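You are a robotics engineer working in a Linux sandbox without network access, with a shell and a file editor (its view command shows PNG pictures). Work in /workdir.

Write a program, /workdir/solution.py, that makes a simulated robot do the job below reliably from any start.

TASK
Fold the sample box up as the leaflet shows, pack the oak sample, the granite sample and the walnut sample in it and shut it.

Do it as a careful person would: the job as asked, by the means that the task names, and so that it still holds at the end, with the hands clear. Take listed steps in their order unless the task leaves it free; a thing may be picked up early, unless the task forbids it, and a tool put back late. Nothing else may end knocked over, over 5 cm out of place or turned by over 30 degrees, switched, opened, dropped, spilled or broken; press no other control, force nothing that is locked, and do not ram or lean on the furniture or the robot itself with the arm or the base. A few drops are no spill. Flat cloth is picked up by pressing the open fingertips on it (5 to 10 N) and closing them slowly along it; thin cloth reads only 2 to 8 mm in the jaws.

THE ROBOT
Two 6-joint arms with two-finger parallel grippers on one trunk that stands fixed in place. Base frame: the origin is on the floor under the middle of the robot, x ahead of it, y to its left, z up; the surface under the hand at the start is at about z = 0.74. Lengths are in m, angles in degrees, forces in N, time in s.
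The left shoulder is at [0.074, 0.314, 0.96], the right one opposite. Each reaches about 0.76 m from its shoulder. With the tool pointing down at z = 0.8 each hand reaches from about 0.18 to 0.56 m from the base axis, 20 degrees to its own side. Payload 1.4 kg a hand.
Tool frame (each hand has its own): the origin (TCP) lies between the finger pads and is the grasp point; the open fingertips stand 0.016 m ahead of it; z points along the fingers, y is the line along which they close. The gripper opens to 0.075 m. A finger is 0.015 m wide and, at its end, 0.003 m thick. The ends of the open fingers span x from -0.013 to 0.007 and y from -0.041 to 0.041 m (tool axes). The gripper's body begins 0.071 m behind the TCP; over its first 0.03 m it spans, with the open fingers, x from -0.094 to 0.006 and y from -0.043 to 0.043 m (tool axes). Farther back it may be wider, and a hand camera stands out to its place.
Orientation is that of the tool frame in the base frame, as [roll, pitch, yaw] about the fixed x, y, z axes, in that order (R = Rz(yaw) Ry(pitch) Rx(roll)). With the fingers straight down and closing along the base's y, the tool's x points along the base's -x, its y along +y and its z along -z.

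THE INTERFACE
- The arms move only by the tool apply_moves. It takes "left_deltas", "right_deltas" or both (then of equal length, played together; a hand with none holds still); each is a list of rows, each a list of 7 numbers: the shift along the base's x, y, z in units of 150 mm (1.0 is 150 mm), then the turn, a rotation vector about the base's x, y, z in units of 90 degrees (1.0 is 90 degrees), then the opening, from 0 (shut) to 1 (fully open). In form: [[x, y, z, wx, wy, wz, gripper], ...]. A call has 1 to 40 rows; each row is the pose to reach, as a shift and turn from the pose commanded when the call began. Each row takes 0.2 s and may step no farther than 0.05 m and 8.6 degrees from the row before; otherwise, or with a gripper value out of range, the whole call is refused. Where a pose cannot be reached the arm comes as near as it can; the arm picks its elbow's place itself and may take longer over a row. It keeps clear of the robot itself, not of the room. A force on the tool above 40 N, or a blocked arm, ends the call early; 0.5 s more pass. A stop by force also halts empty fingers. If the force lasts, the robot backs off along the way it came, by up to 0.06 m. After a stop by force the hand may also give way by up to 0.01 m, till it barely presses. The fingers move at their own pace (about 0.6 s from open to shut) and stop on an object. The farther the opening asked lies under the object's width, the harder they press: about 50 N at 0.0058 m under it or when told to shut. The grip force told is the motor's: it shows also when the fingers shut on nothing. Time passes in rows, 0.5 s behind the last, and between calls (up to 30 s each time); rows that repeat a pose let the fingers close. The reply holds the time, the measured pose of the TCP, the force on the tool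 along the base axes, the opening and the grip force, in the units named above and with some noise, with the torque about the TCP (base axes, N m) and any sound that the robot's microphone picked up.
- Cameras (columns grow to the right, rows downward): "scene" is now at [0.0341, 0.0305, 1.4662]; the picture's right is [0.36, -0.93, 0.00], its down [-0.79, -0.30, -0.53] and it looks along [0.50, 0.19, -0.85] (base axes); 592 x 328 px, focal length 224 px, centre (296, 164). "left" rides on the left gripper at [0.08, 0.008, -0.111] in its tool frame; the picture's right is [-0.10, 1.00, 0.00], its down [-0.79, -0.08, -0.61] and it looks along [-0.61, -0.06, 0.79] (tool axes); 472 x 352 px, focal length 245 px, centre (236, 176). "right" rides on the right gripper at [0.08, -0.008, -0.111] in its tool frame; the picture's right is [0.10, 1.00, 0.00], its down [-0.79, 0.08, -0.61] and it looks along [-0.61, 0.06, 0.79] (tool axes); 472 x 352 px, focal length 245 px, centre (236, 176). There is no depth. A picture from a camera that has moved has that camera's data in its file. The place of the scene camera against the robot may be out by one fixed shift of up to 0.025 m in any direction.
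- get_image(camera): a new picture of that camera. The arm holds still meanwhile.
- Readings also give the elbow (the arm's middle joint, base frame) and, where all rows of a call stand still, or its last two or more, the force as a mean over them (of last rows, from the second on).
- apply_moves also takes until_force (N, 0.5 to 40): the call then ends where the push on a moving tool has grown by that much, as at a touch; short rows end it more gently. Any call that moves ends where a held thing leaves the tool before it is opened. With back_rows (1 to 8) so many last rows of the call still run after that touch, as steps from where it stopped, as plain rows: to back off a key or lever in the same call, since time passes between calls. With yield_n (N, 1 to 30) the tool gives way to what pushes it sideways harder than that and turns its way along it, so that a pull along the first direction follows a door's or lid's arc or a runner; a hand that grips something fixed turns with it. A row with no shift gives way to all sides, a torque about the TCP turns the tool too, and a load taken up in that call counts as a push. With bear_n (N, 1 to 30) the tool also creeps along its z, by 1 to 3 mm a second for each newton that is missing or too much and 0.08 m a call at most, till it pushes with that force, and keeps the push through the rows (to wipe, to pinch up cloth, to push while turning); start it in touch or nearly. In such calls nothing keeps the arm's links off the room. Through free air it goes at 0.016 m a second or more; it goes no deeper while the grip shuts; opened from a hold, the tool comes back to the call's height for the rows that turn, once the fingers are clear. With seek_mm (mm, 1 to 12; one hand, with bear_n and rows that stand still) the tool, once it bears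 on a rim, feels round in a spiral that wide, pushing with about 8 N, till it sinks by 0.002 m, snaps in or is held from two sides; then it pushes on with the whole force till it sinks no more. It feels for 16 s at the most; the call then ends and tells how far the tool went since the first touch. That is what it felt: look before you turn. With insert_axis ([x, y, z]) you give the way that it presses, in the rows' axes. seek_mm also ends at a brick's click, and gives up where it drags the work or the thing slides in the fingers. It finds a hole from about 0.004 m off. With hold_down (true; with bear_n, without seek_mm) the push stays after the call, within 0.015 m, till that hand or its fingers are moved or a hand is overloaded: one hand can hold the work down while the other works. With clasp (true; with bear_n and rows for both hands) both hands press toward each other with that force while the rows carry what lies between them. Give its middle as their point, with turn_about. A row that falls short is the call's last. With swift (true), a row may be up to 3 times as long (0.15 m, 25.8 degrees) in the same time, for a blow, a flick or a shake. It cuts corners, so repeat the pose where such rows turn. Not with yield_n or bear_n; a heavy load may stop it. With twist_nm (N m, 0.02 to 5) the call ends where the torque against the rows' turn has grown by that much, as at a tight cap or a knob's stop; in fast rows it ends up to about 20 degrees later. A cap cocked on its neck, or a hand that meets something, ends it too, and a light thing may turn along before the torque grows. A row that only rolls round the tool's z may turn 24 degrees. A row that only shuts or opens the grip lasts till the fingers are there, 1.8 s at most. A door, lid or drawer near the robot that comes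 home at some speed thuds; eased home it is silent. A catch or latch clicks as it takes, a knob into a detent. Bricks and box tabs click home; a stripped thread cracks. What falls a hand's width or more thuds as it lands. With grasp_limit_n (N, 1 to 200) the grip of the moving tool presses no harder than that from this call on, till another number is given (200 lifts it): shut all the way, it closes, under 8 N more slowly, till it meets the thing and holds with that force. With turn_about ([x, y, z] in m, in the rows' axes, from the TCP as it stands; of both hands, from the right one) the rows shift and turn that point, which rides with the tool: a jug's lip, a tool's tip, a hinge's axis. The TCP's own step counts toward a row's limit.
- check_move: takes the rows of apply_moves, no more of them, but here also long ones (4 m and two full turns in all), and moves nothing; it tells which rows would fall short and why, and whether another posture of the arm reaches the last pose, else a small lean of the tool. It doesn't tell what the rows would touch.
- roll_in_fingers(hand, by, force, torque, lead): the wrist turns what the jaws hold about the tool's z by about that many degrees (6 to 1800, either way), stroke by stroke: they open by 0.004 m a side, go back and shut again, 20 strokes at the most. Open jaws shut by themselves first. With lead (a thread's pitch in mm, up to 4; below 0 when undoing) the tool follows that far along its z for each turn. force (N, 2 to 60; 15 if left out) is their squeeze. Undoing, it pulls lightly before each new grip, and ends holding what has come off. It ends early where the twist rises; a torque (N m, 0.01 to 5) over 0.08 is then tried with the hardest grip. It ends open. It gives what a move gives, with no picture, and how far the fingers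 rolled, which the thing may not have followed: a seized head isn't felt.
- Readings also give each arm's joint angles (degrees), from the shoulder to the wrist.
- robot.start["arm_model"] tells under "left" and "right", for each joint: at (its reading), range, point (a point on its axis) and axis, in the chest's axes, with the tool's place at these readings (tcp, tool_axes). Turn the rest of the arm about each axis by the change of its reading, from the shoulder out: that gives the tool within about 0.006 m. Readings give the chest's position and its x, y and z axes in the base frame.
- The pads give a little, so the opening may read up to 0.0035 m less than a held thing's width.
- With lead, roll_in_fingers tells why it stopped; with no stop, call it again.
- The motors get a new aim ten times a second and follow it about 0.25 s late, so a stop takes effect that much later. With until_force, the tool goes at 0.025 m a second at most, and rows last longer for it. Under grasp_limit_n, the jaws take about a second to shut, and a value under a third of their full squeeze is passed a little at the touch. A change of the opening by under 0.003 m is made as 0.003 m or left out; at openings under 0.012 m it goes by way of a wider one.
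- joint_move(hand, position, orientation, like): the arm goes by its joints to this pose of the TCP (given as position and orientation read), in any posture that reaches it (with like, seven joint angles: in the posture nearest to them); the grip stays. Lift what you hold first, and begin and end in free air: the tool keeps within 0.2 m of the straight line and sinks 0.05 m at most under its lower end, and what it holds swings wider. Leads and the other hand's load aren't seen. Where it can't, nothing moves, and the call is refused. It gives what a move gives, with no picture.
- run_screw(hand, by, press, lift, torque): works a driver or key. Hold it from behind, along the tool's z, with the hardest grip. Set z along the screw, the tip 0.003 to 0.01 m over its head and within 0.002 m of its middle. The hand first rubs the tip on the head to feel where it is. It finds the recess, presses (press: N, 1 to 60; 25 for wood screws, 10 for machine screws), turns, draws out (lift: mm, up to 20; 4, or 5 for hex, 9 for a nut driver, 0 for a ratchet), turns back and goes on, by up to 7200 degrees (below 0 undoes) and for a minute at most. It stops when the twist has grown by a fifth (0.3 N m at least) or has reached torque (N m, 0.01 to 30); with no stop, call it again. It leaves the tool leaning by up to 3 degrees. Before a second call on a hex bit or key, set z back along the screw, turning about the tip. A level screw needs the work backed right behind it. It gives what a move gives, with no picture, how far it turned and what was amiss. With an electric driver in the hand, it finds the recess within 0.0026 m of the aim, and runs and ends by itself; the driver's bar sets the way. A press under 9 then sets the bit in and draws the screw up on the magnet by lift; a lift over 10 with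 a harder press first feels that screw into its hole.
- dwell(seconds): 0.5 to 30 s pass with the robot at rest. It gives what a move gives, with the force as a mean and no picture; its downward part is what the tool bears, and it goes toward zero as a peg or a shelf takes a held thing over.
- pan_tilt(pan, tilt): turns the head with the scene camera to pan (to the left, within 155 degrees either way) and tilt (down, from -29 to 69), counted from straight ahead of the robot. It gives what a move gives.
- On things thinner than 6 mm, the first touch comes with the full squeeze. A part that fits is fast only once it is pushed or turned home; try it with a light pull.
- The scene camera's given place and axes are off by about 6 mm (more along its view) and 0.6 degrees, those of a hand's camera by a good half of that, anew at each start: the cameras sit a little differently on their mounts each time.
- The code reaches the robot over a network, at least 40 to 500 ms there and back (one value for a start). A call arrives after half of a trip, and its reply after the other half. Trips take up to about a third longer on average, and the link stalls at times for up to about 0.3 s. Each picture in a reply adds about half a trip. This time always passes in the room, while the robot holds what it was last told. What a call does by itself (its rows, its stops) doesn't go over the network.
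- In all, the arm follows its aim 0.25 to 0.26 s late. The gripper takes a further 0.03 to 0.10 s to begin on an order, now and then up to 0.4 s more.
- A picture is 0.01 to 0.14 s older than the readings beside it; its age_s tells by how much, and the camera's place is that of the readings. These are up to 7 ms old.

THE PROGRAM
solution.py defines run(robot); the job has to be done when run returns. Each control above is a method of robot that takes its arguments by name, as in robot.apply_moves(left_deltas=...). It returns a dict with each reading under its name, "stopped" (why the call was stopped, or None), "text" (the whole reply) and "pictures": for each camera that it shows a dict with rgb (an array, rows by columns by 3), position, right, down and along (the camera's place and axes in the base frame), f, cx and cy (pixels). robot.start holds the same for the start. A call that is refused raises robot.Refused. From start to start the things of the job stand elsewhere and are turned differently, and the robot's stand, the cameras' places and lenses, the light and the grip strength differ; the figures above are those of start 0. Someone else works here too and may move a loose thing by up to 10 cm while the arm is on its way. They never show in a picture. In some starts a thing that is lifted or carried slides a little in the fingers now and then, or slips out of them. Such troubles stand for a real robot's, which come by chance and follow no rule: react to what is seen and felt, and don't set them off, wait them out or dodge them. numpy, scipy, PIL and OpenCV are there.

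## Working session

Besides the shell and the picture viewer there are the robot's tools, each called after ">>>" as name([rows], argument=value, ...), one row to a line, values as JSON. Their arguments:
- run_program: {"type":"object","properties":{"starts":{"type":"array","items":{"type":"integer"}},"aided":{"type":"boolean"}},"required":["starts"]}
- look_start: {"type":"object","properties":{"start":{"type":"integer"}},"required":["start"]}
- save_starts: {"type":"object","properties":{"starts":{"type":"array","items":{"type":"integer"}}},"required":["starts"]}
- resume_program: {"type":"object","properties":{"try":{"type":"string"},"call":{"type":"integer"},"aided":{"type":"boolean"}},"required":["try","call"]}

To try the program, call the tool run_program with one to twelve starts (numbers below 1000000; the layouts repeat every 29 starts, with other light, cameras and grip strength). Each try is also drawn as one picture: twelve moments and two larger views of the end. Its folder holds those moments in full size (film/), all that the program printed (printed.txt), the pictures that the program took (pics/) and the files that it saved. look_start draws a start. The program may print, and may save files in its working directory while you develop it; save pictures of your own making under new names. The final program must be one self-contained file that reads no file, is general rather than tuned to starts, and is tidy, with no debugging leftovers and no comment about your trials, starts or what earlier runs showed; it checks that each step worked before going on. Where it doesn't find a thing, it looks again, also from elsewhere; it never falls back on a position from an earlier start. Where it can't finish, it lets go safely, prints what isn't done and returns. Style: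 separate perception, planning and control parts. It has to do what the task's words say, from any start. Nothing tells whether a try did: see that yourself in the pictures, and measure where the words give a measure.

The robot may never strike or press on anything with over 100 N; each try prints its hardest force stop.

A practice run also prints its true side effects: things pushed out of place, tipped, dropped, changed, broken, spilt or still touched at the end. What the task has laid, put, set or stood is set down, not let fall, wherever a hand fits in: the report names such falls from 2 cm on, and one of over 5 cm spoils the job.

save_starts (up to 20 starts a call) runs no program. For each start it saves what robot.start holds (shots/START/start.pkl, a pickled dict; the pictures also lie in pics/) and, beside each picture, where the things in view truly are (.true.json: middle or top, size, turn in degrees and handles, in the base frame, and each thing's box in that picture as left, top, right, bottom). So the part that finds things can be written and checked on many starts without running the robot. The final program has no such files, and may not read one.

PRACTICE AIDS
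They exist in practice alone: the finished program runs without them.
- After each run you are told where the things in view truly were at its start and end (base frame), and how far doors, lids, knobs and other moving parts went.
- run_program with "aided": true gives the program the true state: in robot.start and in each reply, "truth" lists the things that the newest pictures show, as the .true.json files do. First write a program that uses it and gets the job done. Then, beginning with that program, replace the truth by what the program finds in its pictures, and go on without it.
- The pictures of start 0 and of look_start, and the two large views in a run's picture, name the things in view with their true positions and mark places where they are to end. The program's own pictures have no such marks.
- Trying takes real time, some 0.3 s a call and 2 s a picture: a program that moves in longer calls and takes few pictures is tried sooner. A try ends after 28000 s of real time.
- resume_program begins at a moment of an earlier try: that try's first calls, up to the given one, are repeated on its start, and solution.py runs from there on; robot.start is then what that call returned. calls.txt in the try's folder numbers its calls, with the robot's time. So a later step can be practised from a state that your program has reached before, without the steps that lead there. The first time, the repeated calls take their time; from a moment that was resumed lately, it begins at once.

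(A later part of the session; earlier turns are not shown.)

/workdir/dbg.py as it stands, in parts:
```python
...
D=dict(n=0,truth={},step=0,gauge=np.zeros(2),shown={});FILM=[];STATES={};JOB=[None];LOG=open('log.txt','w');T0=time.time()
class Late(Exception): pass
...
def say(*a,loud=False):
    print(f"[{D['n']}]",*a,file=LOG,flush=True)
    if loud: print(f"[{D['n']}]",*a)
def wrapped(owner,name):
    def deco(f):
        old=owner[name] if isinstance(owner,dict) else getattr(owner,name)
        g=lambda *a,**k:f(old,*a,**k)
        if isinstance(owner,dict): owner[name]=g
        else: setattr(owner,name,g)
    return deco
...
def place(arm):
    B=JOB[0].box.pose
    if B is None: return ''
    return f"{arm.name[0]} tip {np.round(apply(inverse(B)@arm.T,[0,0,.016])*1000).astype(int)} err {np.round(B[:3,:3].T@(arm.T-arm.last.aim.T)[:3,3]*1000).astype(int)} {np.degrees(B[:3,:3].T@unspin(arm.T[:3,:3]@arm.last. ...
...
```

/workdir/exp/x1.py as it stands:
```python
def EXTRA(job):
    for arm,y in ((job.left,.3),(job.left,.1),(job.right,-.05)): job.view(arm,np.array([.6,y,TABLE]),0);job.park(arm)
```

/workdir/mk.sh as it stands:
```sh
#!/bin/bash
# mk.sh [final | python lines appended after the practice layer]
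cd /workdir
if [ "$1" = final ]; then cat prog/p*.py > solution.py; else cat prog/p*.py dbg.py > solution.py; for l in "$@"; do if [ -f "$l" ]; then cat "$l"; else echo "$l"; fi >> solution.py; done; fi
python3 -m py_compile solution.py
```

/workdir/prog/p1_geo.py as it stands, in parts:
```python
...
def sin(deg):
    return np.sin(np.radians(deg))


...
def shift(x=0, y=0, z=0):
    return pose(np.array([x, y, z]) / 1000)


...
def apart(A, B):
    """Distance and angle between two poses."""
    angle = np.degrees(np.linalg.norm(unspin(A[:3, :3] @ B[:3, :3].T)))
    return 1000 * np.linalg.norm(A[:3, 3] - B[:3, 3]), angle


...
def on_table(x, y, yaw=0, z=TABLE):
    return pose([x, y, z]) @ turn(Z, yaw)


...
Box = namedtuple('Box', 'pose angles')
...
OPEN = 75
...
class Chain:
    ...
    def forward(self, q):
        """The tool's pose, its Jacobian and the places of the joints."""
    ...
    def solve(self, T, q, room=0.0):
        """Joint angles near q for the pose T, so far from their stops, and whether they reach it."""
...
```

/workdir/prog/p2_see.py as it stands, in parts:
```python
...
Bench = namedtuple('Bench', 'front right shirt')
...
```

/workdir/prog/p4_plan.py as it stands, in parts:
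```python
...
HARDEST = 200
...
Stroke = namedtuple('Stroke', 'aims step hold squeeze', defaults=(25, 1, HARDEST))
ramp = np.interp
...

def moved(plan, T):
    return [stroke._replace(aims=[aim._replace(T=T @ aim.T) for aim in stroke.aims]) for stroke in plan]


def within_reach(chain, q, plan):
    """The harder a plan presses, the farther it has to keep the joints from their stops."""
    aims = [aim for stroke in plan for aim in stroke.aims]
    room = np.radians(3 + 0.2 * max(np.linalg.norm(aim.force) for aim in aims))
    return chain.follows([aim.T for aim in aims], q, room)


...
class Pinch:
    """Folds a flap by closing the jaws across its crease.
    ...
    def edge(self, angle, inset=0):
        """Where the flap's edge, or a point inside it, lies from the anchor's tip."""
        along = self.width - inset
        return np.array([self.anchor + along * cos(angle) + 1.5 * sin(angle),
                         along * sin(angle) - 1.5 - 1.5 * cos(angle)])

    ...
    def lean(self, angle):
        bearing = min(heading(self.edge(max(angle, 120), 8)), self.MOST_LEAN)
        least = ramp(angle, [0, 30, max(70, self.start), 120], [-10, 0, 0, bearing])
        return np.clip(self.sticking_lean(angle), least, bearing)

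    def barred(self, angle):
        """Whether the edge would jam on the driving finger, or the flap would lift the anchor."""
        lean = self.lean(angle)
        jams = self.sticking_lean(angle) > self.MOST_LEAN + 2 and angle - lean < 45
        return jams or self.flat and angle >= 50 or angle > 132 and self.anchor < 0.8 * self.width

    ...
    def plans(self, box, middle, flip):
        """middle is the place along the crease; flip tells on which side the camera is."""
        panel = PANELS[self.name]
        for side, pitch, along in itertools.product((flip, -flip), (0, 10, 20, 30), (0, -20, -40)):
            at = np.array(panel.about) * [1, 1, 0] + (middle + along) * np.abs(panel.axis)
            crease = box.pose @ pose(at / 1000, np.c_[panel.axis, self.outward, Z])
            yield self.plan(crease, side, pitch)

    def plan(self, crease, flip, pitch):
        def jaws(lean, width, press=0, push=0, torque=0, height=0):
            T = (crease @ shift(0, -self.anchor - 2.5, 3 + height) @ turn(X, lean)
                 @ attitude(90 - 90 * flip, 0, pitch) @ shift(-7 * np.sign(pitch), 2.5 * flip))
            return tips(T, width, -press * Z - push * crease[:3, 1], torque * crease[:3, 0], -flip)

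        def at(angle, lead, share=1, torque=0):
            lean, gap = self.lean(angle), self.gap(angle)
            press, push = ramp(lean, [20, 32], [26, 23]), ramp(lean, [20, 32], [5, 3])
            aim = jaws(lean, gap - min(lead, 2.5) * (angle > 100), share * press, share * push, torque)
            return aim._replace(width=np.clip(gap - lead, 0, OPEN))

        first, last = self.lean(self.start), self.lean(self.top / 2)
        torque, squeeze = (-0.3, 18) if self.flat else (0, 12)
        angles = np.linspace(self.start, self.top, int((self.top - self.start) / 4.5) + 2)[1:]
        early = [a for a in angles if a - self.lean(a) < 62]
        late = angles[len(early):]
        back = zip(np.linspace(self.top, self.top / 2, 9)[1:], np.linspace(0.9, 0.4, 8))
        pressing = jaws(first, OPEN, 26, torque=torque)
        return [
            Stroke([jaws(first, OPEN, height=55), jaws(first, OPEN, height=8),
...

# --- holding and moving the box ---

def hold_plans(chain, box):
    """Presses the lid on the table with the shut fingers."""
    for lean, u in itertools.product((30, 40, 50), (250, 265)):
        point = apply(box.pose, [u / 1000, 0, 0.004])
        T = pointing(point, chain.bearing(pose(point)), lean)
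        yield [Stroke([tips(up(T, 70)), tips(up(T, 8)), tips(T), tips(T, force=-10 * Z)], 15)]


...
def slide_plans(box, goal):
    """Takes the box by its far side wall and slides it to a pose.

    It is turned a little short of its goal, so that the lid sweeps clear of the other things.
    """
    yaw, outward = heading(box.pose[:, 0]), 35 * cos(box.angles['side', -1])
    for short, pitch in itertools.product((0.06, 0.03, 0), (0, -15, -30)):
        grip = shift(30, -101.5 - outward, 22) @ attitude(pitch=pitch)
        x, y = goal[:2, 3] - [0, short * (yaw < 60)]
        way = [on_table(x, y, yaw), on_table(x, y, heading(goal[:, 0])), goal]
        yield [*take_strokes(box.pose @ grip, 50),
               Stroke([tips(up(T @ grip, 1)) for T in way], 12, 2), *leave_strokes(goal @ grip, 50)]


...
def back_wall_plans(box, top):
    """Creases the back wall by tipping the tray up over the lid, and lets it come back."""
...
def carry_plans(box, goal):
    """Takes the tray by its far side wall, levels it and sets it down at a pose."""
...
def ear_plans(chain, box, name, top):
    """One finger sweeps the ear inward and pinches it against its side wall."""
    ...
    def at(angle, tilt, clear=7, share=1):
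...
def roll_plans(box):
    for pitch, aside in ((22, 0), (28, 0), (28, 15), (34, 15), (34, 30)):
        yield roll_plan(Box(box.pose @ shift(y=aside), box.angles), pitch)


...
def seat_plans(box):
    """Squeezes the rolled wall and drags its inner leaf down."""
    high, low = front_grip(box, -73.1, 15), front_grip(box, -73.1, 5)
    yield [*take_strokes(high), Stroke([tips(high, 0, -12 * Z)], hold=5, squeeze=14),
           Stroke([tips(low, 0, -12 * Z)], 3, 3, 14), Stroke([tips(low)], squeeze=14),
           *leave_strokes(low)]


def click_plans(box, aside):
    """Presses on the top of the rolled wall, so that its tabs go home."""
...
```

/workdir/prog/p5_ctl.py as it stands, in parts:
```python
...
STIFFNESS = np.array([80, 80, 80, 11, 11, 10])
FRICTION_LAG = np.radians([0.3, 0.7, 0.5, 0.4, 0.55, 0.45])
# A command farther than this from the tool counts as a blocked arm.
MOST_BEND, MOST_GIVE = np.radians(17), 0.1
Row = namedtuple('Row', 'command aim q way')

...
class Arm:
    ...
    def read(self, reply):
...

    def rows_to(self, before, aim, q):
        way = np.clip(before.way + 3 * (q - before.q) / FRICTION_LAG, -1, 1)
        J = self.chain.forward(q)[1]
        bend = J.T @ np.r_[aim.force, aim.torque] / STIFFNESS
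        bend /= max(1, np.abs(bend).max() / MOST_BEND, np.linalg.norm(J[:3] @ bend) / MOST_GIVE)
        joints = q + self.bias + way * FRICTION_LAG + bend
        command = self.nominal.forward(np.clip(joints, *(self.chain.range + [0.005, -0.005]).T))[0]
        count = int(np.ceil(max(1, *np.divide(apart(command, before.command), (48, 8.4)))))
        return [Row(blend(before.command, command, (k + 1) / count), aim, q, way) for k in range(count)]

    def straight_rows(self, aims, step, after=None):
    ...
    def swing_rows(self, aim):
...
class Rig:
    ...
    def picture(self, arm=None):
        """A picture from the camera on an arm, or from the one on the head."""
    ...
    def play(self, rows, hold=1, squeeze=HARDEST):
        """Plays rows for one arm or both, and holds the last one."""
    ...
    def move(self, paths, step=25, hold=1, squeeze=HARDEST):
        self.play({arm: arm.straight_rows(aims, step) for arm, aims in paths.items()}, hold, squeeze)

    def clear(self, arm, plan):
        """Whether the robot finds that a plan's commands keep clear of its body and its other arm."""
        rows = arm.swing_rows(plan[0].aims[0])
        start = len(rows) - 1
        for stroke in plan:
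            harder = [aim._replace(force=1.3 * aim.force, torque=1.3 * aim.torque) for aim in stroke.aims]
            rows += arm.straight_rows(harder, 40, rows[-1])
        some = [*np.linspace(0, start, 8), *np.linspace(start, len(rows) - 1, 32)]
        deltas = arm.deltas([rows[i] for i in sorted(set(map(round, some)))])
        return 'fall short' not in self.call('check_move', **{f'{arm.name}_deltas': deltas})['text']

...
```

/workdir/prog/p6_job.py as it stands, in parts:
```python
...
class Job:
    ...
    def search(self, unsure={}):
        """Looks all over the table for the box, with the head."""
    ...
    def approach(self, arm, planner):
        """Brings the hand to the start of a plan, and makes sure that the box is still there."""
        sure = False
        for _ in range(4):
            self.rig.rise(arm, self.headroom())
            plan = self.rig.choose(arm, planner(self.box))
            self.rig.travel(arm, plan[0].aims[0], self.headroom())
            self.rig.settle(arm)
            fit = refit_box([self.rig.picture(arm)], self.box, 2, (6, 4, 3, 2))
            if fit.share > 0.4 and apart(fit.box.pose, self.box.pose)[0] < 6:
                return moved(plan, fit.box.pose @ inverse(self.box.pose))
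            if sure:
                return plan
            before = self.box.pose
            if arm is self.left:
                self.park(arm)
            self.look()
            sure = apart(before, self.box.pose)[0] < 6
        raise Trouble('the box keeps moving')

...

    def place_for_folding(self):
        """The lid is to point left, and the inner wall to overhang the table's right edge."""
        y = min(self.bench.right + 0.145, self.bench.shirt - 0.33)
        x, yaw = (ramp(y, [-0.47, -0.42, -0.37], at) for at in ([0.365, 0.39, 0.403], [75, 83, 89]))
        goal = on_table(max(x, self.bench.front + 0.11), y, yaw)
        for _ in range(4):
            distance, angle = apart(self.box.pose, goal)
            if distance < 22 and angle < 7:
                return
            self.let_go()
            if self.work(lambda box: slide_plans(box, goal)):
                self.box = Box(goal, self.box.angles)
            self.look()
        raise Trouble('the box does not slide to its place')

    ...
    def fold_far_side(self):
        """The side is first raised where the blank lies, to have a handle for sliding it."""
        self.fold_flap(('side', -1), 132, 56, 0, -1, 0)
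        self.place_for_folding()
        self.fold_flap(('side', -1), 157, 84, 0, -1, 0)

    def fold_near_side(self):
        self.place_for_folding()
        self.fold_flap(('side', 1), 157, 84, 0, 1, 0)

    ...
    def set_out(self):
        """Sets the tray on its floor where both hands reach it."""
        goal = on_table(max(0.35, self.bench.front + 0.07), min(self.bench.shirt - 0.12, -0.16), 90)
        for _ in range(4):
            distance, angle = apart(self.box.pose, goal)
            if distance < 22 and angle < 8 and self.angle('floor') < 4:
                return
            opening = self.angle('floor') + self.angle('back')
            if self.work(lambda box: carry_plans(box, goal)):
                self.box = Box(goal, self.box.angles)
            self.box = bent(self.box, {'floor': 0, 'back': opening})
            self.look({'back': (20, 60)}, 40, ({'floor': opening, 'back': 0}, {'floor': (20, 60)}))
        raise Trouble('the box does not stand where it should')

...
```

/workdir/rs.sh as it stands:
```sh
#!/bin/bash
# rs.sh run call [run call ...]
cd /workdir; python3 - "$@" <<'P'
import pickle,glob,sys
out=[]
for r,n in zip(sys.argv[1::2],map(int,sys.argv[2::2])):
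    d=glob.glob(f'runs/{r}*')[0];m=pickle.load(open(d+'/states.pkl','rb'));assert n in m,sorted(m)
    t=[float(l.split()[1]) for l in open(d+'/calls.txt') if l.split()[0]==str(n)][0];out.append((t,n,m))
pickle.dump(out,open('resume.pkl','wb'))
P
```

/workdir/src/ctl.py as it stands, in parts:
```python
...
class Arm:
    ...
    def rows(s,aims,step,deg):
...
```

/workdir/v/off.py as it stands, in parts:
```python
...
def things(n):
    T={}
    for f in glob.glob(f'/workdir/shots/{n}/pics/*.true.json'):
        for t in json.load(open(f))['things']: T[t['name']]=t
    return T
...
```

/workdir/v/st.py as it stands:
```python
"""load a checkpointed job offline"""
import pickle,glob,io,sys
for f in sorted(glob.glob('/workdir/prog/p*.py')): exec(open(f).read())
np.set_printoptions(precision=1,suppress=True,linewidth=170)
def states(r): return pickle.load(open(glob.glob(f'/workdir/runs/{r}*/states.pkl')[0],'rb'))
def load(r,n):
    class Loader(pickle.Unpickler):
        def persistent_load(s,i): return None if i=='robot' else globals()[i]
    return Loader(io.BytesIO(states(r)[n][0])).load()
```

```bash
cd /workdir; cat > exp/x3.py <<'E'
HALTS=1
@wrapped(Rig,'play')
def _(old,s,rows,hold=1,squeeze=HARDEST):
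    (arm,own),=rows.items()
    if D['n']!=101: return old(s,rows,hold,squeeze)
    own=own+own[-1:]*hold
    for k in range(0,len(own),3):
        try: old(s,{arm:own[k:k+3]},0,squeeze)
        finally:
            row=own[k:k+3][-1];qc=arm.nominal.solve(row.command,arm.q)[0]
            say(k,place(arm),'off',np.round(apart(row.command,arm.told)),'dq',np.degrees(qc-arm.q),'q',np.degrees(arm.q).round(),'M',arm.load[3:],loud=True)
    s.picture(arm);raise Late()
E
./mk.sh exp/x3.py
```

```text
(no output)
```

>>> resume_program(try="069_start2", call=94, aided=true)

```text
start 2: the program ran to its end; ended at 188 s after 16 calls; force stops 0; side effects: none; picture: runs/072_start2/film.png
truly, at the start (base frame, m): sample box middle [0.454, -0.297, 0.741], turned -126.0 degrees; oak sample middle [0.657, 0.135, 0.758], turned -178.0 degrees; sample box inside top [0.456, -0.298, 0.743], turned -126.0 degrees; granite sample middle [0.661, 0.029, 0.758], turned -178.0 degrees; walnut sample middle [0.665, -0.077, 0.758], turned -178.0 degrees; orange work t-shirt middle [0.437, 0.073, 0.751], its own corners (two of the hem, then the upper outer ends) [[0.392, 0.23, 0.749], [0.484, 0.23, 0.75], [0.537, 0.128, 0.75], [0.336, 0.128, 0.75]], the middle of its top edge [0.437, 0.256, 0.742], 28% lying open; sample box inner wall middle [0.328, -0.204, 0.741], turned to -0.0 degrees (shut 90.0, open 0.0); sample box wall top middle [0.35, -0.22, 0.741], turned to -0.0 degrees (shut 90.0, open 0.0); sample box front wall middle [0.373, -0.236, 0.741], turned to -0.0 degrees (shut 90.0, open 0.0); sample box right front ear middle [0.297, -0.337, 0.741], turned to -0.0 degrees (shut 90.0, open 0.0); sample box left front ear middle [0.447, -0.134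, 0.741], turned to -0.0 degrees (shut 90.0, open 0.0); sample box right side middle [0.379, -0.398, 0.741], turned to 0.0 degrees (shut 90.0, open 0.0); sample box left side middle [0.529, -0.195, 0.741], turned to 0.0 degrees (shut 90.0, open 0.0); sample box back wall middle [0.536, -0.357, 0.741], turned to -0.0 degrees (shut 90.0, open 0.0); sample box right back ear middle [0.461, -0.458, 0.741], turned to 0.0 degrees (shut 90.0, open 0.0); sample box left back ear middle [0.61, -0.255, 0.741], turned to 0.0 degrees (shut 90.0, open 0.0)
truly, at the end (base frame, m): sample box middle [0.359, -0.422, 0.742], turned -8.0 degrees; oak sample middle [0.657, 0.135, 0.758], turned -178.0 degrees; sample box inside top [0.36, -0.42, 0.743], turned -8.0 degrees; granite sample middle [0.661, 0.029, 0.758], turned -178.0 degrees; walnut sample middle [0.665, -0.077, 0.758], turned -178.0 degrees; sample box right side middle [0.466, -0.437, 0.765], turned to 76.5 degrees (shut 90.0, open 0.0); sample box right back ear middle [0.48, -0.338, 0.765], turned to -0.7 degrees (shut 90.0, open 0.0); sample box right front ear middle [0.451, -0.539, 0.765], turned to -0.8 degrees (shut 90.0, open 0.0); sample box back wall middle [0.374, -0.322, 0.741], turned to 0.0 degrees (shut 90.0, open 0.0); sample box front wall middle [0.345, -0.522, 0.742], turned to -0.0 degrees (shut 90.0, open 0.0); sample box wall top middle [0.341, -0.55, 0.742], turned to 0.0 degrees (shut 90.0, open 0.0); sample box inner wall middle [0.337, -0.577, 0.741], turned to -0.0 degrees (shut 90.0, open 0.0); sample box right lid wing middle [0.503, -0.24, 0.742], turned to 0.0 degrees (shut 90.0, open 0.0); sample box left side middle [0.235, -0.404, 0.742], turned to 0.1 degrees (shut 90.0, open 0.0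); sample box lid middle [0.388, -0.227, 0.741], turned to 0.0 degrees (shut 90.0, open 0.0); sample box left back ear middle [0.249, -0.304, 0.742], turned to 0.1 degrees (shut 90.0, open 0.0)
truly, parts that move: sample box inner wall turns from 90 (shut) to 0 (open) degrees: -0 at the start, -0 to -0 on the way, -0 at the end; sample box wall top turns from 90 (shut) to 0 (open) degrees: -0 at the start, -0 to -0 on the way, 0 at the end; sample box front wall turns from 90 (shut) to 0 (open) degrees: -0 at the start, -0 to 0.3 on the way, -0 at the end; sample box right front ear turns from 90 (shut) to 0 (open) degrees: -0 at the start, -1.6 to -0 on the way, -0.8 at the end; sample box left front ear turns from 90 (shut) to 0 (open) degrees: -0 at the start, -0 to 0.4 on the way, 0.4 at the end; sample box right side turns from 90 (shut) to 0 (open) degrees: 0 at the start, 0 to 135.2 on the way, 76.5 at the end; sample box left side turns from 90 (shut) to 0 (open) degrees: 0 at the start, 0 to 0.1 on the way, 0.1 at the end; sample box back wall turns from 90 (shut) to 0 (open) degrees: -0 at the start, -0 to -0 on the way, 0 at the end
[102] 0 r tip [  1 -72   4] err [ 0 10 -4] [ 2  1 -1] F [ 1 -6 18] w57/58 off [84. 14.] dq [-0.9  5.   4.2  3.8 -5.8  1. ] q [-12.  42. 100.  33.  91. -96.] M [0.1 0.5 0. ]
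[103] 3 r tip [  1 -71   9] err [ 0  7 -4] [ 1  0 -1] F [ 0 -6 14] w57/57 off [87. 16.] dq [-0.5  4.5  3.3  7.2 -3.7  1.3] q [-13.  36. 113.  18.  89. -97.] M [ 0.   0.4 -0. ]
[104] 6 r tip [  1 -68  12] err [ 0  4 -3] [ 1  0 -1] F [ 0 -4 13] w51/51 off [90. 16.] dq [-0.6  3.7  3.3  8.8 -3.2  1.4] q [-13.  32. 124.   2.  89. -97.] M [ 0.   0.3 -0.1]
[105] 9 r tip [  1 -63  13] err [ 0  4 -3] [1 0 0] F [ 2 -3 12] w42/43 off [91. 17.] dq [-0.4  3.5  2.9 10.1 -2.4  1.8] q [-14.  30. 133. -13.  87. -97.] M [ 0.   0.2 -0.1]
[106] 12 r tip [  1 -61  11] err [ 1  3 -3] [ 0 -1  0] F [ 0 -3 10] w36/36 off [93. 17.] dq [-0.3  3.6  2.7 10.7 -1.9  1.8] q [-14.  30. 134. -14.  87. -97.] M [-0.   0.1 -0.1]
[107] says: stopped in row 3 (right hand): the arm was blocked (hand on something outside); the commanded pose is now the measured one
[107] 15 r tip [ -1 -77  22] err [0 0 0] [0 0 0] F [ 0 -1 -1] w28/28 off [116.  23.] dq [-0.4  3.6  3.  15.6 -2.1  2.2] q [-14.  31. 135. -20.  87. -98.] M [ 0.1 -0.1  0. ]
[110] LATE in 1
1@94 42s
```

```bash
cd /workdir; python3 - <<'E'
s=open('prog/p5_ctl.py').read()
old=s[s.index("        J = self.chain.forward(q)[1]\n"):s.index("        joints = q + self.bias")]
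s=s.replace(old,"")
s=s.replace("        joints = q + self.bias + way * FRICTION_LAG + bend\n","        joints = q + self.bias + way * FRICTION_LAG + self.bend(aim, q)\n")
s=s.replace('''    def rows_to(self''','''    def bend(self, aim, q):
        """How far the joints give under an aim's load."""
        return self.chain.forward(q)[1].T @ np.r_[aim.force, aim.torque] / STIFFNESS

    def bearable(self, aims):
        """Eases the loads of a stroke that would end with its command far beyond the tool."""
        q = self.chain.solve(aims[-1].T, self.last.q)[0]
        give = apart(self.chain.forward(q + self.bend(aims[-1], q))[0], aims[-1].T)[0]
        return [loaded(aim, MOST_GIVE / max(give, MOST_GIVE)) for aim in aims]

    def rows_to(self''')
s=s.replace("# A command farther than this from the tool counts as a blocked arm.\nMOST_BEND, MOST_GIVE = np.radians(17), 0.1\n","MOST_GIVE = 80\n")
s=s.replace("            harder = [aim._replace(force=1.3 * aim.force, torque=1.3 * aim.torque) for aim in stroke.aims]\n            rows += arm.straight_rows(harder, 40, rows[-1])\n","            rows += arm.straight_rows([loaded(aim, 1.25) for aim in stroke.aims], 40, rows[-1])\n")
s=s.replace("        self.play({arm: arm.straight_rows(aims, step) for arm, aims in paths.items()}, hold, squeeze)","        rows = {arm: arm.straight_rows(arm.bearable(aims), step) for arm, aims in paths.items()}\n        self.play(rows, hold, squeeze)")
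open('prog/p5_ctl.py','w').write(s)
s=open('prog/p4_plan.py').read()
s=s.replace('''def moved(plan''','''def loaded(aim, share):
    return aim._replace(force=share * aim.force, torque=share * aim.torque)


def moved(plan''')
old=s[s.index("        first, last = self.lean(self.start)"):s.index("# --- holding and moving the box ---")]
new='''        first, last, torque = self.lean(self.start), self.lean(self.top / 2), -0.3 * self.flat
        angles = np.linspace(self.start, self.top, int((self.top - self.start) / 4.5) + 2)[1:]
        early = [a for a in angles if a - self.lean(a) < 62]
        late = angles[len(early):]
        fold = [at(a, 12, torque=ramp(a, [0, 15, 70], [0, 0.2, 0])) for a in early]
        fold += [at(a, ramp(a, [late[0], late[0] + 25], [12, 2.5]),
                    torque=-0.3 * max(sin(a - 90 - self.lean(a)), 0)) for a in late]
        back = [at(a, 0, share) for a, share in
                zip(np.linspace(self.top, self.top / 2, 9)[1:], np.linspace(0.9, 0.4, 8))]
        landing = [jaws(first, OPEN, press) for press in (0, 2, 4, 5, 6, 9, 14, 20)]
        pressing = jaws(first, OPEN, 26, torque=torque)
        catch = [pressing._replace(width=70), pressing._replace(width=65),
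                 at(self.start, 12, torque=torque)]
        return [Stroke([jaws(first, OPEN, height=55), jaws(first, OPEN, height=8), *landing,
                        pressing], 12),
                Stroke(catch, hold=4, squeeze=18 if self.flat else 12),
                Stroke([*fold, *fold[-1:] * 4, *back, jaws(last, OPEN, 8), jaws(last, OPEN),
                        jaws(last, OPEN, height=55)], squeeze=20)]


'''
s=s.replace(old,new)
open('prog/p4_plan.py','w').write(s)
E
./mk.sh "PEEK=[4,5,7]" exp/x1.py; cat > v/t8.py <<'E'
exec(open('/workdir/v/st.py').read())
j=load('069_start17',273);R,L=j.right,j.left
for name,a,top,mid,flip in ((('side',-1),30,132,0,-1),(('side',-1),64,157,0,-1),(('wing',-1),22,166,208,-1),(('wing',-1),60,166,208,-1)):
    p=Pinch(name,a,top);plan=next(P for P in p.plans(j.box,mid,flip) if within_reach(R.chain,R.last.q,P));rows=R.swing_rows(plan[0].aims[0]);out=[]
    for st in plan:
        n=R.straight_rows(st.aims,st.step,rows[-1]);rows+=n;out.append((len(n),round(apart(n[-1].command,R.nominal.forward(n[-1].q)[0])[0]),[round(apart(w.command,R.nominal.forward(w.q)[0])[0]) for w in n[39:40]]))
    print(name,p.top,out)
for x,y,w in ((.365,-.47,75),(.39,-.42,83),(.403,-.37,89),(.403,-.27,89)):
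    plan=next(P for P in hold_plans(L.chain,Box(on_table(x,y,w),{})) if within_reach(L.chain,L.last.q,P));a=plan[0].aims[-1];q=L.chain.search(a.T,L.last.q)[0];print(y,np.degrees(q),apart(L.chain.forward(q+L.bend(a,q))[0],a.T))
E
python3 v/t8.py
```

```text
('side', -1) 132 [(14, 94, []), (3, 108, []), (41, 8, [8])]
('side', -1) 157 [(14, 86, []), (3, 105, []), (39, 8, [])]
('wing', -1) 166 [(14, 108, []), (3, 119, []), (51, 9, [124])]
('wing', -1) 166 [(14, 97, []), (3, 106, []), (44, 8, [19])]
-0.47 [50.5 74.6 43.9 31.6 87.7 86.1] (np.float64(93.49579217568005), np.float64(13.786577253959132))
-0.42 [47.6 60.1 73.5 16.5 87.5 85.7] (np.float64(85.80339848477331), np.float64(13.23378956785535))
-0.37 [44.9 50.9 92.5  6.8 87.2 85.2] (np.float64(78.62565410532126), np.float64(12.693927411120667))
-0.27 [ 36.1  39.8 115.2  -4.9  86.7  84.3] (np.float64(68.67713505220225), np.float64(11.871004301039564))
```

```bash
cd /workdir; python3 - <<'E'
s=open('prog/p4_plan.py').read()
s=s.replace("self.anchor < 0.8 * self.width","self.anchor < 0.9 * self.width")
s=s.replace("angles = np.linspace(self.start, self.top, int((self.top - self.start) / 4.5) + 2)[1:]","angles = np.linspace(self.start, self.top, min(int((self.top - self.start) / 4.5) + 2, 22))[1:]")
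s=s.replace("zip(np.linspace(self.top, self.top / 2, 9)[1:], np.linspace(0.9, 0.4, 8))","zip(np.linspace(self.top, self.top / 2, 8)[1:], np.linspace(0.9, 0.4, 7))").replace("*fold[-1:] * 4,","*fold[-1:] * 3,")
open('prog/p4_plan.py','w').write(s)
s=open('prog/p5_ctl.py').read()
s=s.replace("MOST_GIVE = 80","MOST_GIVE = 90");open('prog/p5_ctl.py','w').write(s)
E
python3 v/t8.py | head -4; ./mk.sh "PEEK=[4,5,7]" exp/x1.py; ./rs.sh 069_start2 94 069_start17 273
```

```text
('side', -1) 132 [(14, 94, []), (3, 108, []), (37, 8, [])]
('side', -1) 157 [(14, 86, []), (3, 105, []), (40, 8, [8])]
('wing', -1) 133 [(14, 108, []), (3, 119, []), (37, 9, [])]
('wing', -1) 166 [(14, 97, []), (3, 106, []), (42, 8, [8])]
```

>>> resume_program(try="069_start2", call=94, aided=true)

```text
start 2: the program ran to its end; ended at 332 s after 93 calls; force stops 0; side effects: none; picture: runs/073_start2/film.png
truly, at the start (base frame, m): sample box middle [0.454, -0.297, 0.741], turned -126.0 degrees; oak sample middle [0.657, 0.135, 0.758], turned -178.0 degrees; sample box inside top [0.456, -0.298, 0.743], turned -126.0 degrees; granite sample middle [0.661, 0.029, 0.758], turned -178.0 degrees; walnut sample middle [0.665, -0.077, 0.758], turned -178.0 degrees; orange work t-shirt middle [0.437, 0.073, 0.751], its own corners (two of the hem, then the upper outer ends) [[0.392, 0.23, 0.749], [0.484, 0.23, 0.75], [0.537, 0.128, 0.75], [0.336, 0.128, 0.75]], the middle of its top edge [0.437, 0.256, 0.742], 28% lying open; sample box inner wall middle [0.328, -0.204, 0.741], turned to -0.0 degrees (shut 90.0, open 0.0); sample box wall top middle [0.35, -0.22, 0.741], turned to -0.0 degrees (shut 90.0, open 0.0); sample box front wall middle [0.373, -0.236, 0.741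], turned to -0.0 degrees (shut 90.0, open 0.0); sample box right front ear middle [0.297, -0.337, 0.741], turned to -0.0 degrees (shut 90.0, open 0.0); sample box left front ear middle [0.447, -0.134, 0.741], turned to -0.0 degrees (shut 90.0, open 0.0); sample box right side middle [0.379, -0.398, 0.741], turned to 0.0 degrees (shut 90.0, open 0.0); sample box left side middle [0.529, -0.195, 0.741], turned to 0.0 degrees (shut 90.0, open 0.0); sample box back wall middle [0.536, -0.357, 0.741], turned to -0.0 degrees (shut 90.0, open 0.0); sample box right back ear middle [0.461, -0.458, 0.741], turned to 0.0 degrees (shut 90.0, open 0.0); sample box left back ear middle [0.61, -0.255, 0.741], turned to 0.0 degrees (shut 90.0, open 0.0)
truly, at the end (base frame, m): sample box middle [0.383, -0.427, 0.742], turned -7.0 degrees; oak sample middle [0.657, 0.135, 0.758], turned -178.0 degrees; sample box inside top [0.383, -0.425, 0.743], turned -7.0 degrees; granite sample middle [0.661, 0.029, 0.758], turned -178.0 degrees; walnut sample middle [0.665, -0.077, 0.758], turned -178.0 degrees; sample box left side middle [0.258, -0.412, 0.742], turned to 0.1 degrees (shut 90.0, open 0.0); sample box left front ear middle [0.245, -0.513, 0.742], turned to 0.3 degrees (shut 90.0, open 0.0); sample box left back ear middle [0.27, -0.312, 0.742], turned to 0.1 degrees (shut 90.0, open 0.0); sample box front wall middle [0.37, -0.528, 0.742], turned to 0.1 degrees (shut 90.0, open 0.0); sample box back wall middle [0.395, -0.327, 0.742], turned to 0.0 degrees (shut 90.0, open 0.0); sample box wall top middle [0.367, -0.555, 0.742], turned to -0.0 degrees (shut 90.0, open 0.0); sample box inner wall middle [0.364, -0.582, 0.742], turned to -0.0 degrees (shut 90.0, open 0.0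); sample box left lid wing middle [0.293, -0.214, 0.742], turned to 0.3 degrees (shut 90.0, open 0.0); sample box right side middle [0.486, -0.44, 0.766], turned to 83.9 degrees (shut 90.0, open 0.0); sample box lid middle [0.407, -0.231, 0.741], turned to -0.0 degrees (shut 90.0, open 0.0); sample box right front ear middle [0.478, -0.542, 0.765], turned to -8.4 degrees (shut 90.0, open 0.0)
truly, parts that move: sample box inner wall turns from 90 (shut) to 0 (open) degrees: -0 at the start, -0 to -0 on the way, -0 at the end; sample box wall top turns from 90 (shut) to 0 (open) degrees: -0 at the start, -0 to -0 on the way, -0 at the end; sample box front wall turns from 90 (shut) to 0 (open) degrees: -0 at the start, -0 to 0.3 on the way, 0.1 at the end; sample box right front ear turns from 90 (shut) to 0 (open) degrees: -0 at the start, -8.4 to -0 on the way, -8.4 at the end; sample box left front ear turns from 90 (shut) to 0 (open) degrees: -0 at the start, -0 to 0.4 on the way, 0.3 at the end; sample box right side turns from 90 (shut) to 0 (open) degrees: 0 at the start, 0 to 91.6 on the way, 83.9 at the end; sample box left side turns from 90 (shut) to 0 (open) degrees: 0 at the start, 0 to 0.1 on the way, 0.1 at the end; sample box back wall turns from 90 (shut) to 0 (open) degrees: -0 at the start, -0 to -0 on the way, 0 at the end
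[145] says: right hand out of reach, approached as far as the arm can: row 13 (row 13: the arm would meet the robot's body; short by 0.017 m and 3.0 degrees)
[164] says: right hand out of reach, approached as far as the arm can: row 13 (row 13: the arm would meet the robot's body; short by 0.016 m and 3.0 degrees)
[184] says: right hand out of reach, approached as far as the arm can: row 13 (row 13: the arm would meet the robot's body; short by 0.013 m and 3.0 degrees)
[187] LATE in 2
1@94 2@139 227s
```

```bash
cd /workdir; awk -F'[][]' '$2<=166' runs/073_start2/log.txt | grep -v track | cut -c1-250
```

```text
[94] STEP 1 folding up the far side 0s
[94] pinch ('side', -1) 70->157 anchor 53
[99]   hover 87 0.93 [ 0.2 -1.   0.3]
[100]     r tip [  3 -84   0] err [ 2  3 -3] [1 0 1] F [-1 -1 27] w75/75 
[101]     r tip [  1 -73  -1] err [ 0 11 -4] [2 0 0] F [-1 -4 23] w60/59 
[102]     r tip [  1 -86  60] err [ 1  0 -2] [0 0 0] F [ 0  0 -1] w75/75 
[109] look at 0.390 -0.426 83 off [-2.4 -0.8] -0.5 t0 S- 78/78
[109] pinch ('side', -1) 78->157 anchor 60
[114]   hover 90 0.87 [ 0.2 -1.1  0.4]
[115]     r tip [  2 -78   1] err [ 1  2 -2] [0 0 0] F [ 1  1 27] w75/75 
[116]     r tip [  1 -69   0] err [ 1  9 -4] [2 0 0] F [ 0 -7 22] w61/59 
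[117]     r tip [  0 -80  56] err [ 0  0 -2] [0 0 0] F [ 1  1 -2] w75/75 
[124] look at 0.389 -0.426 83 off [-2.7 -1.3] -0.4 t0 S- 81/82 FE- -7/-6 BE- -6/-6
[124] pinch ('side', -1) 81->159 anchor 63
[129]   hover 83 0.86 [-0.2 -1.3  0.4]
[130]     r tip [  2 -76   1] err [ 1  2 -2] [0 0 0] F [ 1  2 28] w75/75 
[131]     r tip [  1 -67  -1] err [ 0  9 -4] [2 0 0] F [ 0 -6 23] w64/59 
[132]     r tip [  0 -76  54] err [ 0  1 -4] [0 0 0] F [-1 -5 -2] w75/75 
[139] look at 0.388 -0.425 83 off [-2.5 -1.1] -0.4 t0 S- 85/84 FE- -10/-8 BE- -9/-8
[139] STEP 2 folding up the near side 144s
[139] pinch ('side', 1) 0->50 anchor 18
[144]   hover 93 0.97 [ 0.1  1.  -0.1]
[145] says: right hand out of reach, approached as far as the arm can: row 13 (row 13: the arm would meet the robot's body; short by 0.017 m and 3.0 degrees)
[148]     r tip [  2 121  58] err [ 0 -7  1] [-1  0  1] F [ 0  0 -3] w75/75 
[156] look at 0.388 -0.425 83 off [-2.3 -0.9] -0.3 t0
[156] pinch ('side', 1) 0->50 anchor 18
[157] check: right hand would fall short: row 18, 19 (row 18: the arm would meet the robot's body; short by 0.005 m and 1.0 degrees; another posture of the arm rea
[158] check: right hand would fall short: row 18, 19 (row 18: the arm would meet the robot's body; short by 0.011 m and 2.0 degrees; another posture of the arm rea
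[163]   hover 129 0.93 [0.7 0.1 0.2]
[164] says: right hand out of reach, approached as far as the arm can: row 13 (row 13: the arm would meet the robot's body; short by 0.016 m and 3.0 degrees)
```

```bash
cd /workdir; python3 - <<'E'
s=open('prog/p4_plan.py').read()
s=s.replace("for short, pitch in itertools.product((0.06, 0.03, 0), (0, -15, -30)):","for short, pitch in itertools.product((0.03, 0), (0, -15, 15, -30)):")
s=s.replace("x, y = goal[:2, 3] - [0, short * (yaw < 60)]","x, y = goal[:2, 3] - [0, short]")
s=s.replace('''# --- holding and moving the box ---
''','''# --- holding and moving the box ---

def place_for_sides(bench):
    """Both side walls lie clear of the robot's body and of the other things."""
    return on_table(0.41, min(bench.right + 0.125, bench.shirt - 0.35), 60)


def place_for_walls(bench):
    """The lid points to the left hand, and the inner wall overhangs the table's right edge."""
    y = min(bench.right + 0.145, bench.shirt - 0.33)
    x, yaw = (ramp(y, [-0.47, -0.42, -0.37], at) for at in ([0.36, 0.38, 0.39], [75, 83, 89]))
    return on_table(max(x, bench.front + 0.11), y, yaw)


def place_for_packing(bench):
    """Both hands reach the tray."""
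    return on_table(max(0.35, bench.front + 0.07), min(bench.shirt - 0.12, -0.16), 90)

''')
open('prog/p4_plan.py','w').write(s)
s=open('prog/p6_job.py').read()
old=s[s.index("    def place_for_folding(self):"):s.index("        for _ in range(4):\n            distance, angle = apart(self.box.pose, goal)\n            if distance < 22 and angle < 7")]
s=s.replace(old,"    def slide_to(self, goal, slack=15):\n").replace("if distance < 22 and angle < 7:","if distance < slack and angle < 6:")
s=s.replace('''56, 0, -1, 0)
        self.place_for_folding()''','''56, 0, -1, 0)
        self.slide_to(place_for_sides(self.bench), 25)''').replace('''    def fold_near_side(self):
        self.place_for_folding()''','''    def fold_near_side(self):
        self.slide_to(place_for_sides(self.bench), 25)''').replace("self.place_for_folding()","self.slide_to(place_for_walls(self.bench))")
s=s.replace("goal = on_table(max(0.35, self.bench.front + 0.07), min(self.bench.shirt - 0.12, -0.16), 90)","goal = place_for_packing(self.bench)")
open('prog/p6_job.py','w').write(s)
E
cat > v/t9.py <<'E'
exec(open('/workdir/v/st.py').read())
j=load('067_start2',108);R,L=j.right,j.left
def idx(arm,plans):
    for i,plan in enumerate(plans):
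        if within_reach(arm.chain,arm.last.q,plan): return i
    return '-'
sides={('side',1):85,('side',-1):85}
for sh in (-.134,-.083,-.034,.016,.066):
    be=Bench(.2,sh-.483,sh);S=place_for_sides(be);B=place_for_walls(be);b=Box(S,{});o=[]
    o.append([idx(R,slide_plans(Box(on_table(.45,sh-.2,yaw),{('side',-1):60}),S)) for yaw in (-35,10)])
    o.append([idx(R,Pinch(('side',-1),a,157).plans(b,0,-1)) for a in (60,70,82)])
    o.append([idx(R,Pinch(('side',1),a,157).plans(b,0,1)) for a in (0,18,30,70,82)])
    o.append([idx(R,slide_plans(Box(S@shift(y=-18),sides),B))])
    b=Box(B,sides);o.append([idx(R,ear_plans(R.chain,b,(k,s),160)) for k in ('front ear','back ear') for s in (1,-1)])
    o.append([idx(L,hold_plans(L.chain,b)),idx(R,roll_plans(b)),idx(R,seat_plans(b)),idx(R,click_plans(b,0)),idx(R,back_wall_plans(b,92))])
    for s in (1,-1): o.append([idx(R,Pinch(('wing',s),a,166).plans(b,208,s)) for a in (0,20,65,85)])
    o.append([idx(R,Pinch('tuck',a,120).plans(b,30,1)) for a in (0,20,40)])
    o.append([idx(R,carry_plans(Box(B,{'floor':40}),place_for_packing(be)))])
    print(sh,*[''.join(f'{v:>3}' for v in r)+' |' for r in o])
E
python3 v/t9.py
```

```text
-0.134   -  - |   0  0  0 |   0  0  0  -  - |   - |   0  3  0  0 |   0  0  0  0  8 |   0  0  0  0 |   0  0  0  0 |   0  0  0 |   0 |
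-0.083   0  0 |   0  0  0 |   0  0  0  0  1 |   2 |   0  3  0  0 |   0  0  0  0  4 |   0  0  0  0 |   0  0  0  0 |   0  0  0 |   0 |
-0.034   0  0 |   0  0  0 |   0  0  0  0  0 |   0 |   0  1  0  0 |   0  0  0  0  4 |   0  0  0  0 |   0  0  0  0 |   0  0  0 |   0 |
0.016   0  0 |   0  0  0 |   0  0  0  0  0 |   0 |   0  0  0  0 |   0  0  0  0  3 |   0  0  0  0 |   0  0  0  0 |   0  0  0 |   0 |
0.066   0  0 |   0  0  0 |   0  0  0  0  0 |   0 |   0  0  0  1 |   0  0  0  0  6 |   0  0  2  0 |   2  1  0  0 |   0  0  0 |   0 |
```

```bash
cd /workdir; python3 - <<'E'
s=open('prog/p4_plan.py').read()
s=s.replace("    return on_table(0.41, min(bench.right + 0.125, bench.shirt - 0.35), 60)\n","    y = min(bench.right + 0.14, bench.shirt - 0.34)\n    return on_table(ramp(y, [-0.47, -0.42], [0.375, 0.395]), y, 48)\n")
open('prog/p4_plan.py','w').write(s)
E
python3 v/t9.py | cut -c1-70
```

```text
-0.134   0  0 |   0  0  0 |   0  0  0  0  0 |   0 |   0  3  0  0 |   0
-0.083   0  0 |   0  0  0 |   0  0  0  0  0 |   0 |   0  3  0  0 |   0
-0.034   0  0 |   0  0  0 |   0  0  0  0  0 |   0 |   0  1  0  0 |   0
0.016   0  0 |   0  0  0 |   0  0  0  0  0 |   0 |   0  0  0  0 |   0 
0.066   0  0 |   0  0  0 |   0  0  0  0  0 |   0 |   0  0  0  1 |   0 
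```

```bash
cd /workdir; ./mk.sh "PEEK=[4,5,7]" exp/x1.py
```

```text
(no output)
```

>>> run_program(starts=[5,17], aided=true)

```text
start 5: the program ran to its end; ended at 936 s after 569 calls; force stops 0; side effects: none; picture: runs/074_start5/film.png
truly, at the start (base frame, m): sample box middle [0.338, -0.361, 0.741], turned -80.0 degrees; oak sample middle [0.529, 0.084, 0.758], turned 179.0 degrees; sample box inside top [0.34, -0.361, 0.743], turned -80.0 degrees; granite sample middle [0.528, -0.022, 0.758], turned 179.0 degrees; walnut sample middle [0.527, -0.128, 0.758], turned 179.0 degrees; sample box right side middle [0.36, -0.486, 0.741], turned to 0.0 degrees (shut 90.0, open 0.0); sample box front wall middle [0.239, -0.379, 0.741], turned to -0.0 degrees (shut 90.0, open 0.0); sample box back wall middle [0.438, -0.344, 0.741], turned to -0.0 degrees (shut 90.0, open 0.0); sample box wall top middle [0.211, -0.383, 0.741], turned to -0.0 degrees (shut 90.0, open 0.0); sample box right back ear middle [0.459, -0.468, 0.741], turned to 0.0 degrees (shut 90.0, open 0.0); sample box right front ear middle [0.259, -0.503, 0.741], turned to -0.0 degrees (shut 90.0, open 0.0); sample box inner wall middle [0.184, -0.388, 0.741], turned to -0.0 degrees (shut 90.0, open 0.0); sample box left side middle [0.317, -0.237, 0.741], turned to 0.0 degrees (shut 90.0, open 0.0); sample box left back ear middle [0.416, -0.22, 0.741], turned to 0.0 degrees (shut 90.0, open 0.0); sample box left front ear middle [0.216, -0.255, 0.741], turned to -0.0 degrees (shut 90.0, open 0.0); sample box lid middle [0.533, -0.328, 0.741], turned to 0.0 degrees (shut 90.0, open 0.0)
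truly, at the end (base frame, m): sample box middle [0.368, -0.481, 0.742], turned -14.0 degrees; oak sample middle [0.529, 0.091, 0.758], turned -178.0 degrees; sample box inside top [0.368, -0.479, 0.743], turned -14.0 degrees; granite sample middle [0.531, -0.015, 0.758], turned -179.0 degrees; walnut sample middle [0.532, -0.121, 0.758], turned -179.0 degrees; sample box inner wall middle [0.343, -0.577, 0.814], turned to 1.5 degrees (shut 90.0, open 0.0); sample box left side middle [0.262, -0.453, 0.765], turned to 72.6 degrees (shut 90.0, open 0.0); sample box left front ear middle [0.272, -0.53, 0.774], turned to 92.4 degrees (shut 90.0, open 0.0); sample box wall top middle [0.343, -0.579, 0.787], turned to 35.0 degrees (shut 90.0, open 0.0); sample box left back ear middle [0.282, -0.355, 0.763], turned to -12.1 degrees (shut 90.0, open 0.0); sample box front wall middle [0.346, -0.567, 0.763], turned to 58.7 degrees (shut 90.0, open 0.0); sample box right front ear middle [0.428, -0.571, 0.774], turned to 91.4 degrees (shut 90.0, open 0.0); sample box back wall middle [0.393, -0.383, 0.742], turned to -0.0 degrees (shut 90.0, open 0.0); sample box right side middle [0.473, -0.508, 0.765], turned to 72.6 degrees (shut 90.0, open 0.0); sample box left lid wing middle [0.306, -0.258, 0.742], turned to 0.1 degrees (shut 90.0, open 0.0); sample box right back ear middle [0.502, -0.411, 0.764], turned to -8.7 degrees (shut 90.0, open 0.0)
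truly, parts that move: sample box right side turns from 90 (shut) to 0 (open) degrees: 0 at the start, 0 to 104.7 on the way, 72.6 at the end; sample box front wall turns from 90 (shut) to 0 (open) degrees: -0 at the start, -0.9 to 104.3 on the way, 58.7 at the end; sample box back wall turns from 90 (shut) to 0 (open) degrees: -0 at the start, -0 to 2.9 on the way, -0 at the end; sample box wall top turns from 90 (shut) to 0 (open) degrees: -0 at the start, -0.1 to 64.5 on the way, 35 at the end; sample box right back ear turns from 90 (shut) to 0 (open) degrees: 0 at the start, -8.9 to 0.6 on the way, -8.7 at the end; sample box right front ear turns from 90 (shut) to 0 (open) degrees: -0 at the start, -8.9 to 169.2 on the way, 91.4 at the end; sample box inner wall turns from 90 (shut) to 0 (open) degrees: -0 at the start, -0 to 11.4 on the way, 1.5 at the end; sample box left side turns from 90 (shut) to 0 (open) degrees: 0 at the start, 0 to 97.3 on the way, 72.6 at the end
[95] says: stopped in row 24 (right hand): the held thing left the tool; the commanded pose is now the measured one
[560] search at 0.362 -0.475 75 off [-1.6  0.5] -0.8 t0 FR 90/59 TO 90/35 IN 90/2 BA 0/-0 S+ 90/73 FE+ 89/92 S- 88/73 FE- 90/91
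[569] search at 0.361 -0.474 75 off [-2.4  0.9] -0.9 t0 FR 90/59 TO 90/35 IN 91/2 S+ 90/73 S- 84/73
[569] TROUBLE the box does not look as it should ['roll_front_wall:1488', 'look:1340']
[569] GAVE UP in 4 the box does not look as it should
0@0 1@27 2@198 3@334 4@492 1367s

start 17: the program ran to its end; ended at 643 s after 380 calls; force stops 0; side effects: none; picture: runs/074_start17/film.png
truly, at the start (base frame, m): sample box middle [0.45, -0.129, 0.741], turned -120.0 degrees; oak sample middle [0.626, 0.289, 0.758], turned 178.0 degrees; sample box inside top [0.452, -0.13, 0.743], turned -120.0 degrees; granite sample middle [0.622, 0.183, 0.758], turned 178.0 degrees; walnut sample middle [0.619, 0.077, 0.758], turned 178.0 degrees; sample box wall top middle [0.339, -0.064, 0.741], turned to -0.0 degrees (shut 90.0, open 0.0); sample box front wall middle [0.363, -0.078, 0.741], turned to -0.0 degrees (shut 90.0, open 0.0); sample box inner wall middle [0.315, -0.05, 0.741], turned to -0.0 degrees (shut 90.0, open 0.0); sample box right front ear middle [0.298, -0.186, 0.741], turned to -0.0 degrees (shut 90.0, open 0.0); sample box right side middle [0.387, -0.238, 0.741], turned to 0.0 degrees (shut 90.0, open 0.0); sample box left front ear middle [0.426, 0.031, 0.741], turned to -0.0 degrees (shut 90.0, open 0.0); orange work t-shirt middle [0.437, 0.223, 0.751], its own corners (two of the hem, then the upper outer ends) [[0.391, 0.38, 0.749], [0.483, 0.38, 0.75], [0.537, 0.278, 0.75], [0.336, 0.278, 0.75]], the middle of its top edge [0.437, 0.406, 0.742], 28% lying open; sample box left side middle [0.514, -0.02, 0.741], turned to 0.0 degrees (shut 90.0, open 0.0); sample box back wall middle [0.538, -0.18, 0.741], turned to -0.0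 degrees (shut 90.0, open 0.0); sample box right back ear middle [0.474, -0.289, 0.741], turned to 0.0 degrees (shut 90.0, open 0.0); sample box left back ear middle [0.601, -0.071, 0.741], turned to 0.0 degrees (shut 90.0, open 0.0)
truly, at the end (base frame, m): sample box middle [0.404, -0.275, 0.742], turned -1.0 degrees; oak sample middle [0.626, 0.289, 0.758], turned 178.0 degrees; sample box inside top [0.404, -0.273, 0.743], turned -1.0 degrees; granite sample middle [0.622, 0.183, 0.758], turned 178.0 degrees; walnut sample middle [0.619, 0.077, 0.758], turned 178.0 degrees; sample box inner wall middle [0.402, -0.359, 0.795], turned to 68.3 degrees (shut 90.0, open 0.0); sample box wall top middle [0.402, -0.381, 0.784], turned to 39.2 degrees (shut 90.0, open 0.0); sample box left front ear middle [0.328, -0.348, 0.769], turned to 85.9 degrees (shut 90.0, open 0.0); sample box front wall middle [0.402, -0.367, 0.761], turned to 51.8 degrees (shut 90.0, open 0.0); sample box left side middle [0.3, -0.273, 0.766], turned to 84.9 degrees (shut 90.0, open 0.0); orange work t-shirt middle [0.437, 0.223, 0.751], its own corners (two of the hem, then the upper outer ends) [[0.391, 0.38, 0.749], [0.483, 0.38, 0.75], [0.537, 0.278, 0.75], [0.336, 0.278, 0.75]], the middle of its top edge [0.437, 0.406, 0.742], 28% lying open; sample box right front ear middle [0.477, -0.351, 0.768], turned to 87.7 degrees (shut 90.0, open 0.0); sample box left back ear middle [0.298, -0.172, 0.766], turned to -9.6 degrees (shut 90.0, open 0.0); sample box right side middle [0.507, -0.277, 0.766], turned to 85.6 degrees (shut 90.0, open 0.0); sample box back wall middle [0.406, -0.173, 0.742], turned to -0.1 degrees (shut 90.0, open 0.0); sample box lid flap middle [0.41, 0.014, 0.742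], turned to 0.1 degrees (shut 90.0, open 0.0)
truly, parts that move: sample box wall top turns from 90 (shut) to 0 (open) degrees: -0 at the start, -2.4 to 77.3 on the way, 39.2 at the end; sample box front wall turns from 90 (shut) to 0 (open) degrees: -0 at the start, -0.9 to 94.6 on the way, 51.8 at the end; sample box inner wall turns from 90 (shut) to 0 (open) degrees: -0 at the start, -2.5 to 124.5 on the way, 68.3 at the end; sample box right front ear turns from 90 (shut) to 0 (open) degrees: -0 at the start, -9.6 to 163.7 on the way, 87.7 at the end; sample box right side turns from 90 (shut) to 0 (open) degrees: 0 at the start, 0 to 93.7 on the way, 85.6 at the end; sample box left front ear turns from 90 (shut) to 0 (open) degrees: -0 at the start, -9.5 to 159.2 on the way, 85.9 at the end; sample box left side turns from 90 (shut) to 0 (open) degrees: 0 at the start, 0 to 92.2 on the way, 84.9 at the end; sample box back wall turns from 90 (shut) to 0 (open) degrees: -0 at the start, -0.1 to 0.8 on the way, -0.1 at the end
[371] search at 0.393 -0.275 89 off [2.3 0.2] 0.1 t0 FR 93/52 TO 90/39 IN 90/68 S+ 90/85 FE+ 91/86 S- 90/86
[380] search at 0.393 -0.275 89 off [ 1.7 -0.1] 0.0 t0 FR 95/52 TO 90/39 IN 90/68 S+ 89/85 FE+ 92/86
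[380] TROUBLE the box does not look as it should ['roll_front_wall:1488', 'look:1340']
[380] GAVE UP in 4 the box does not look as it should
0@0 1@27 2@150 3@256 4@335 863s
```

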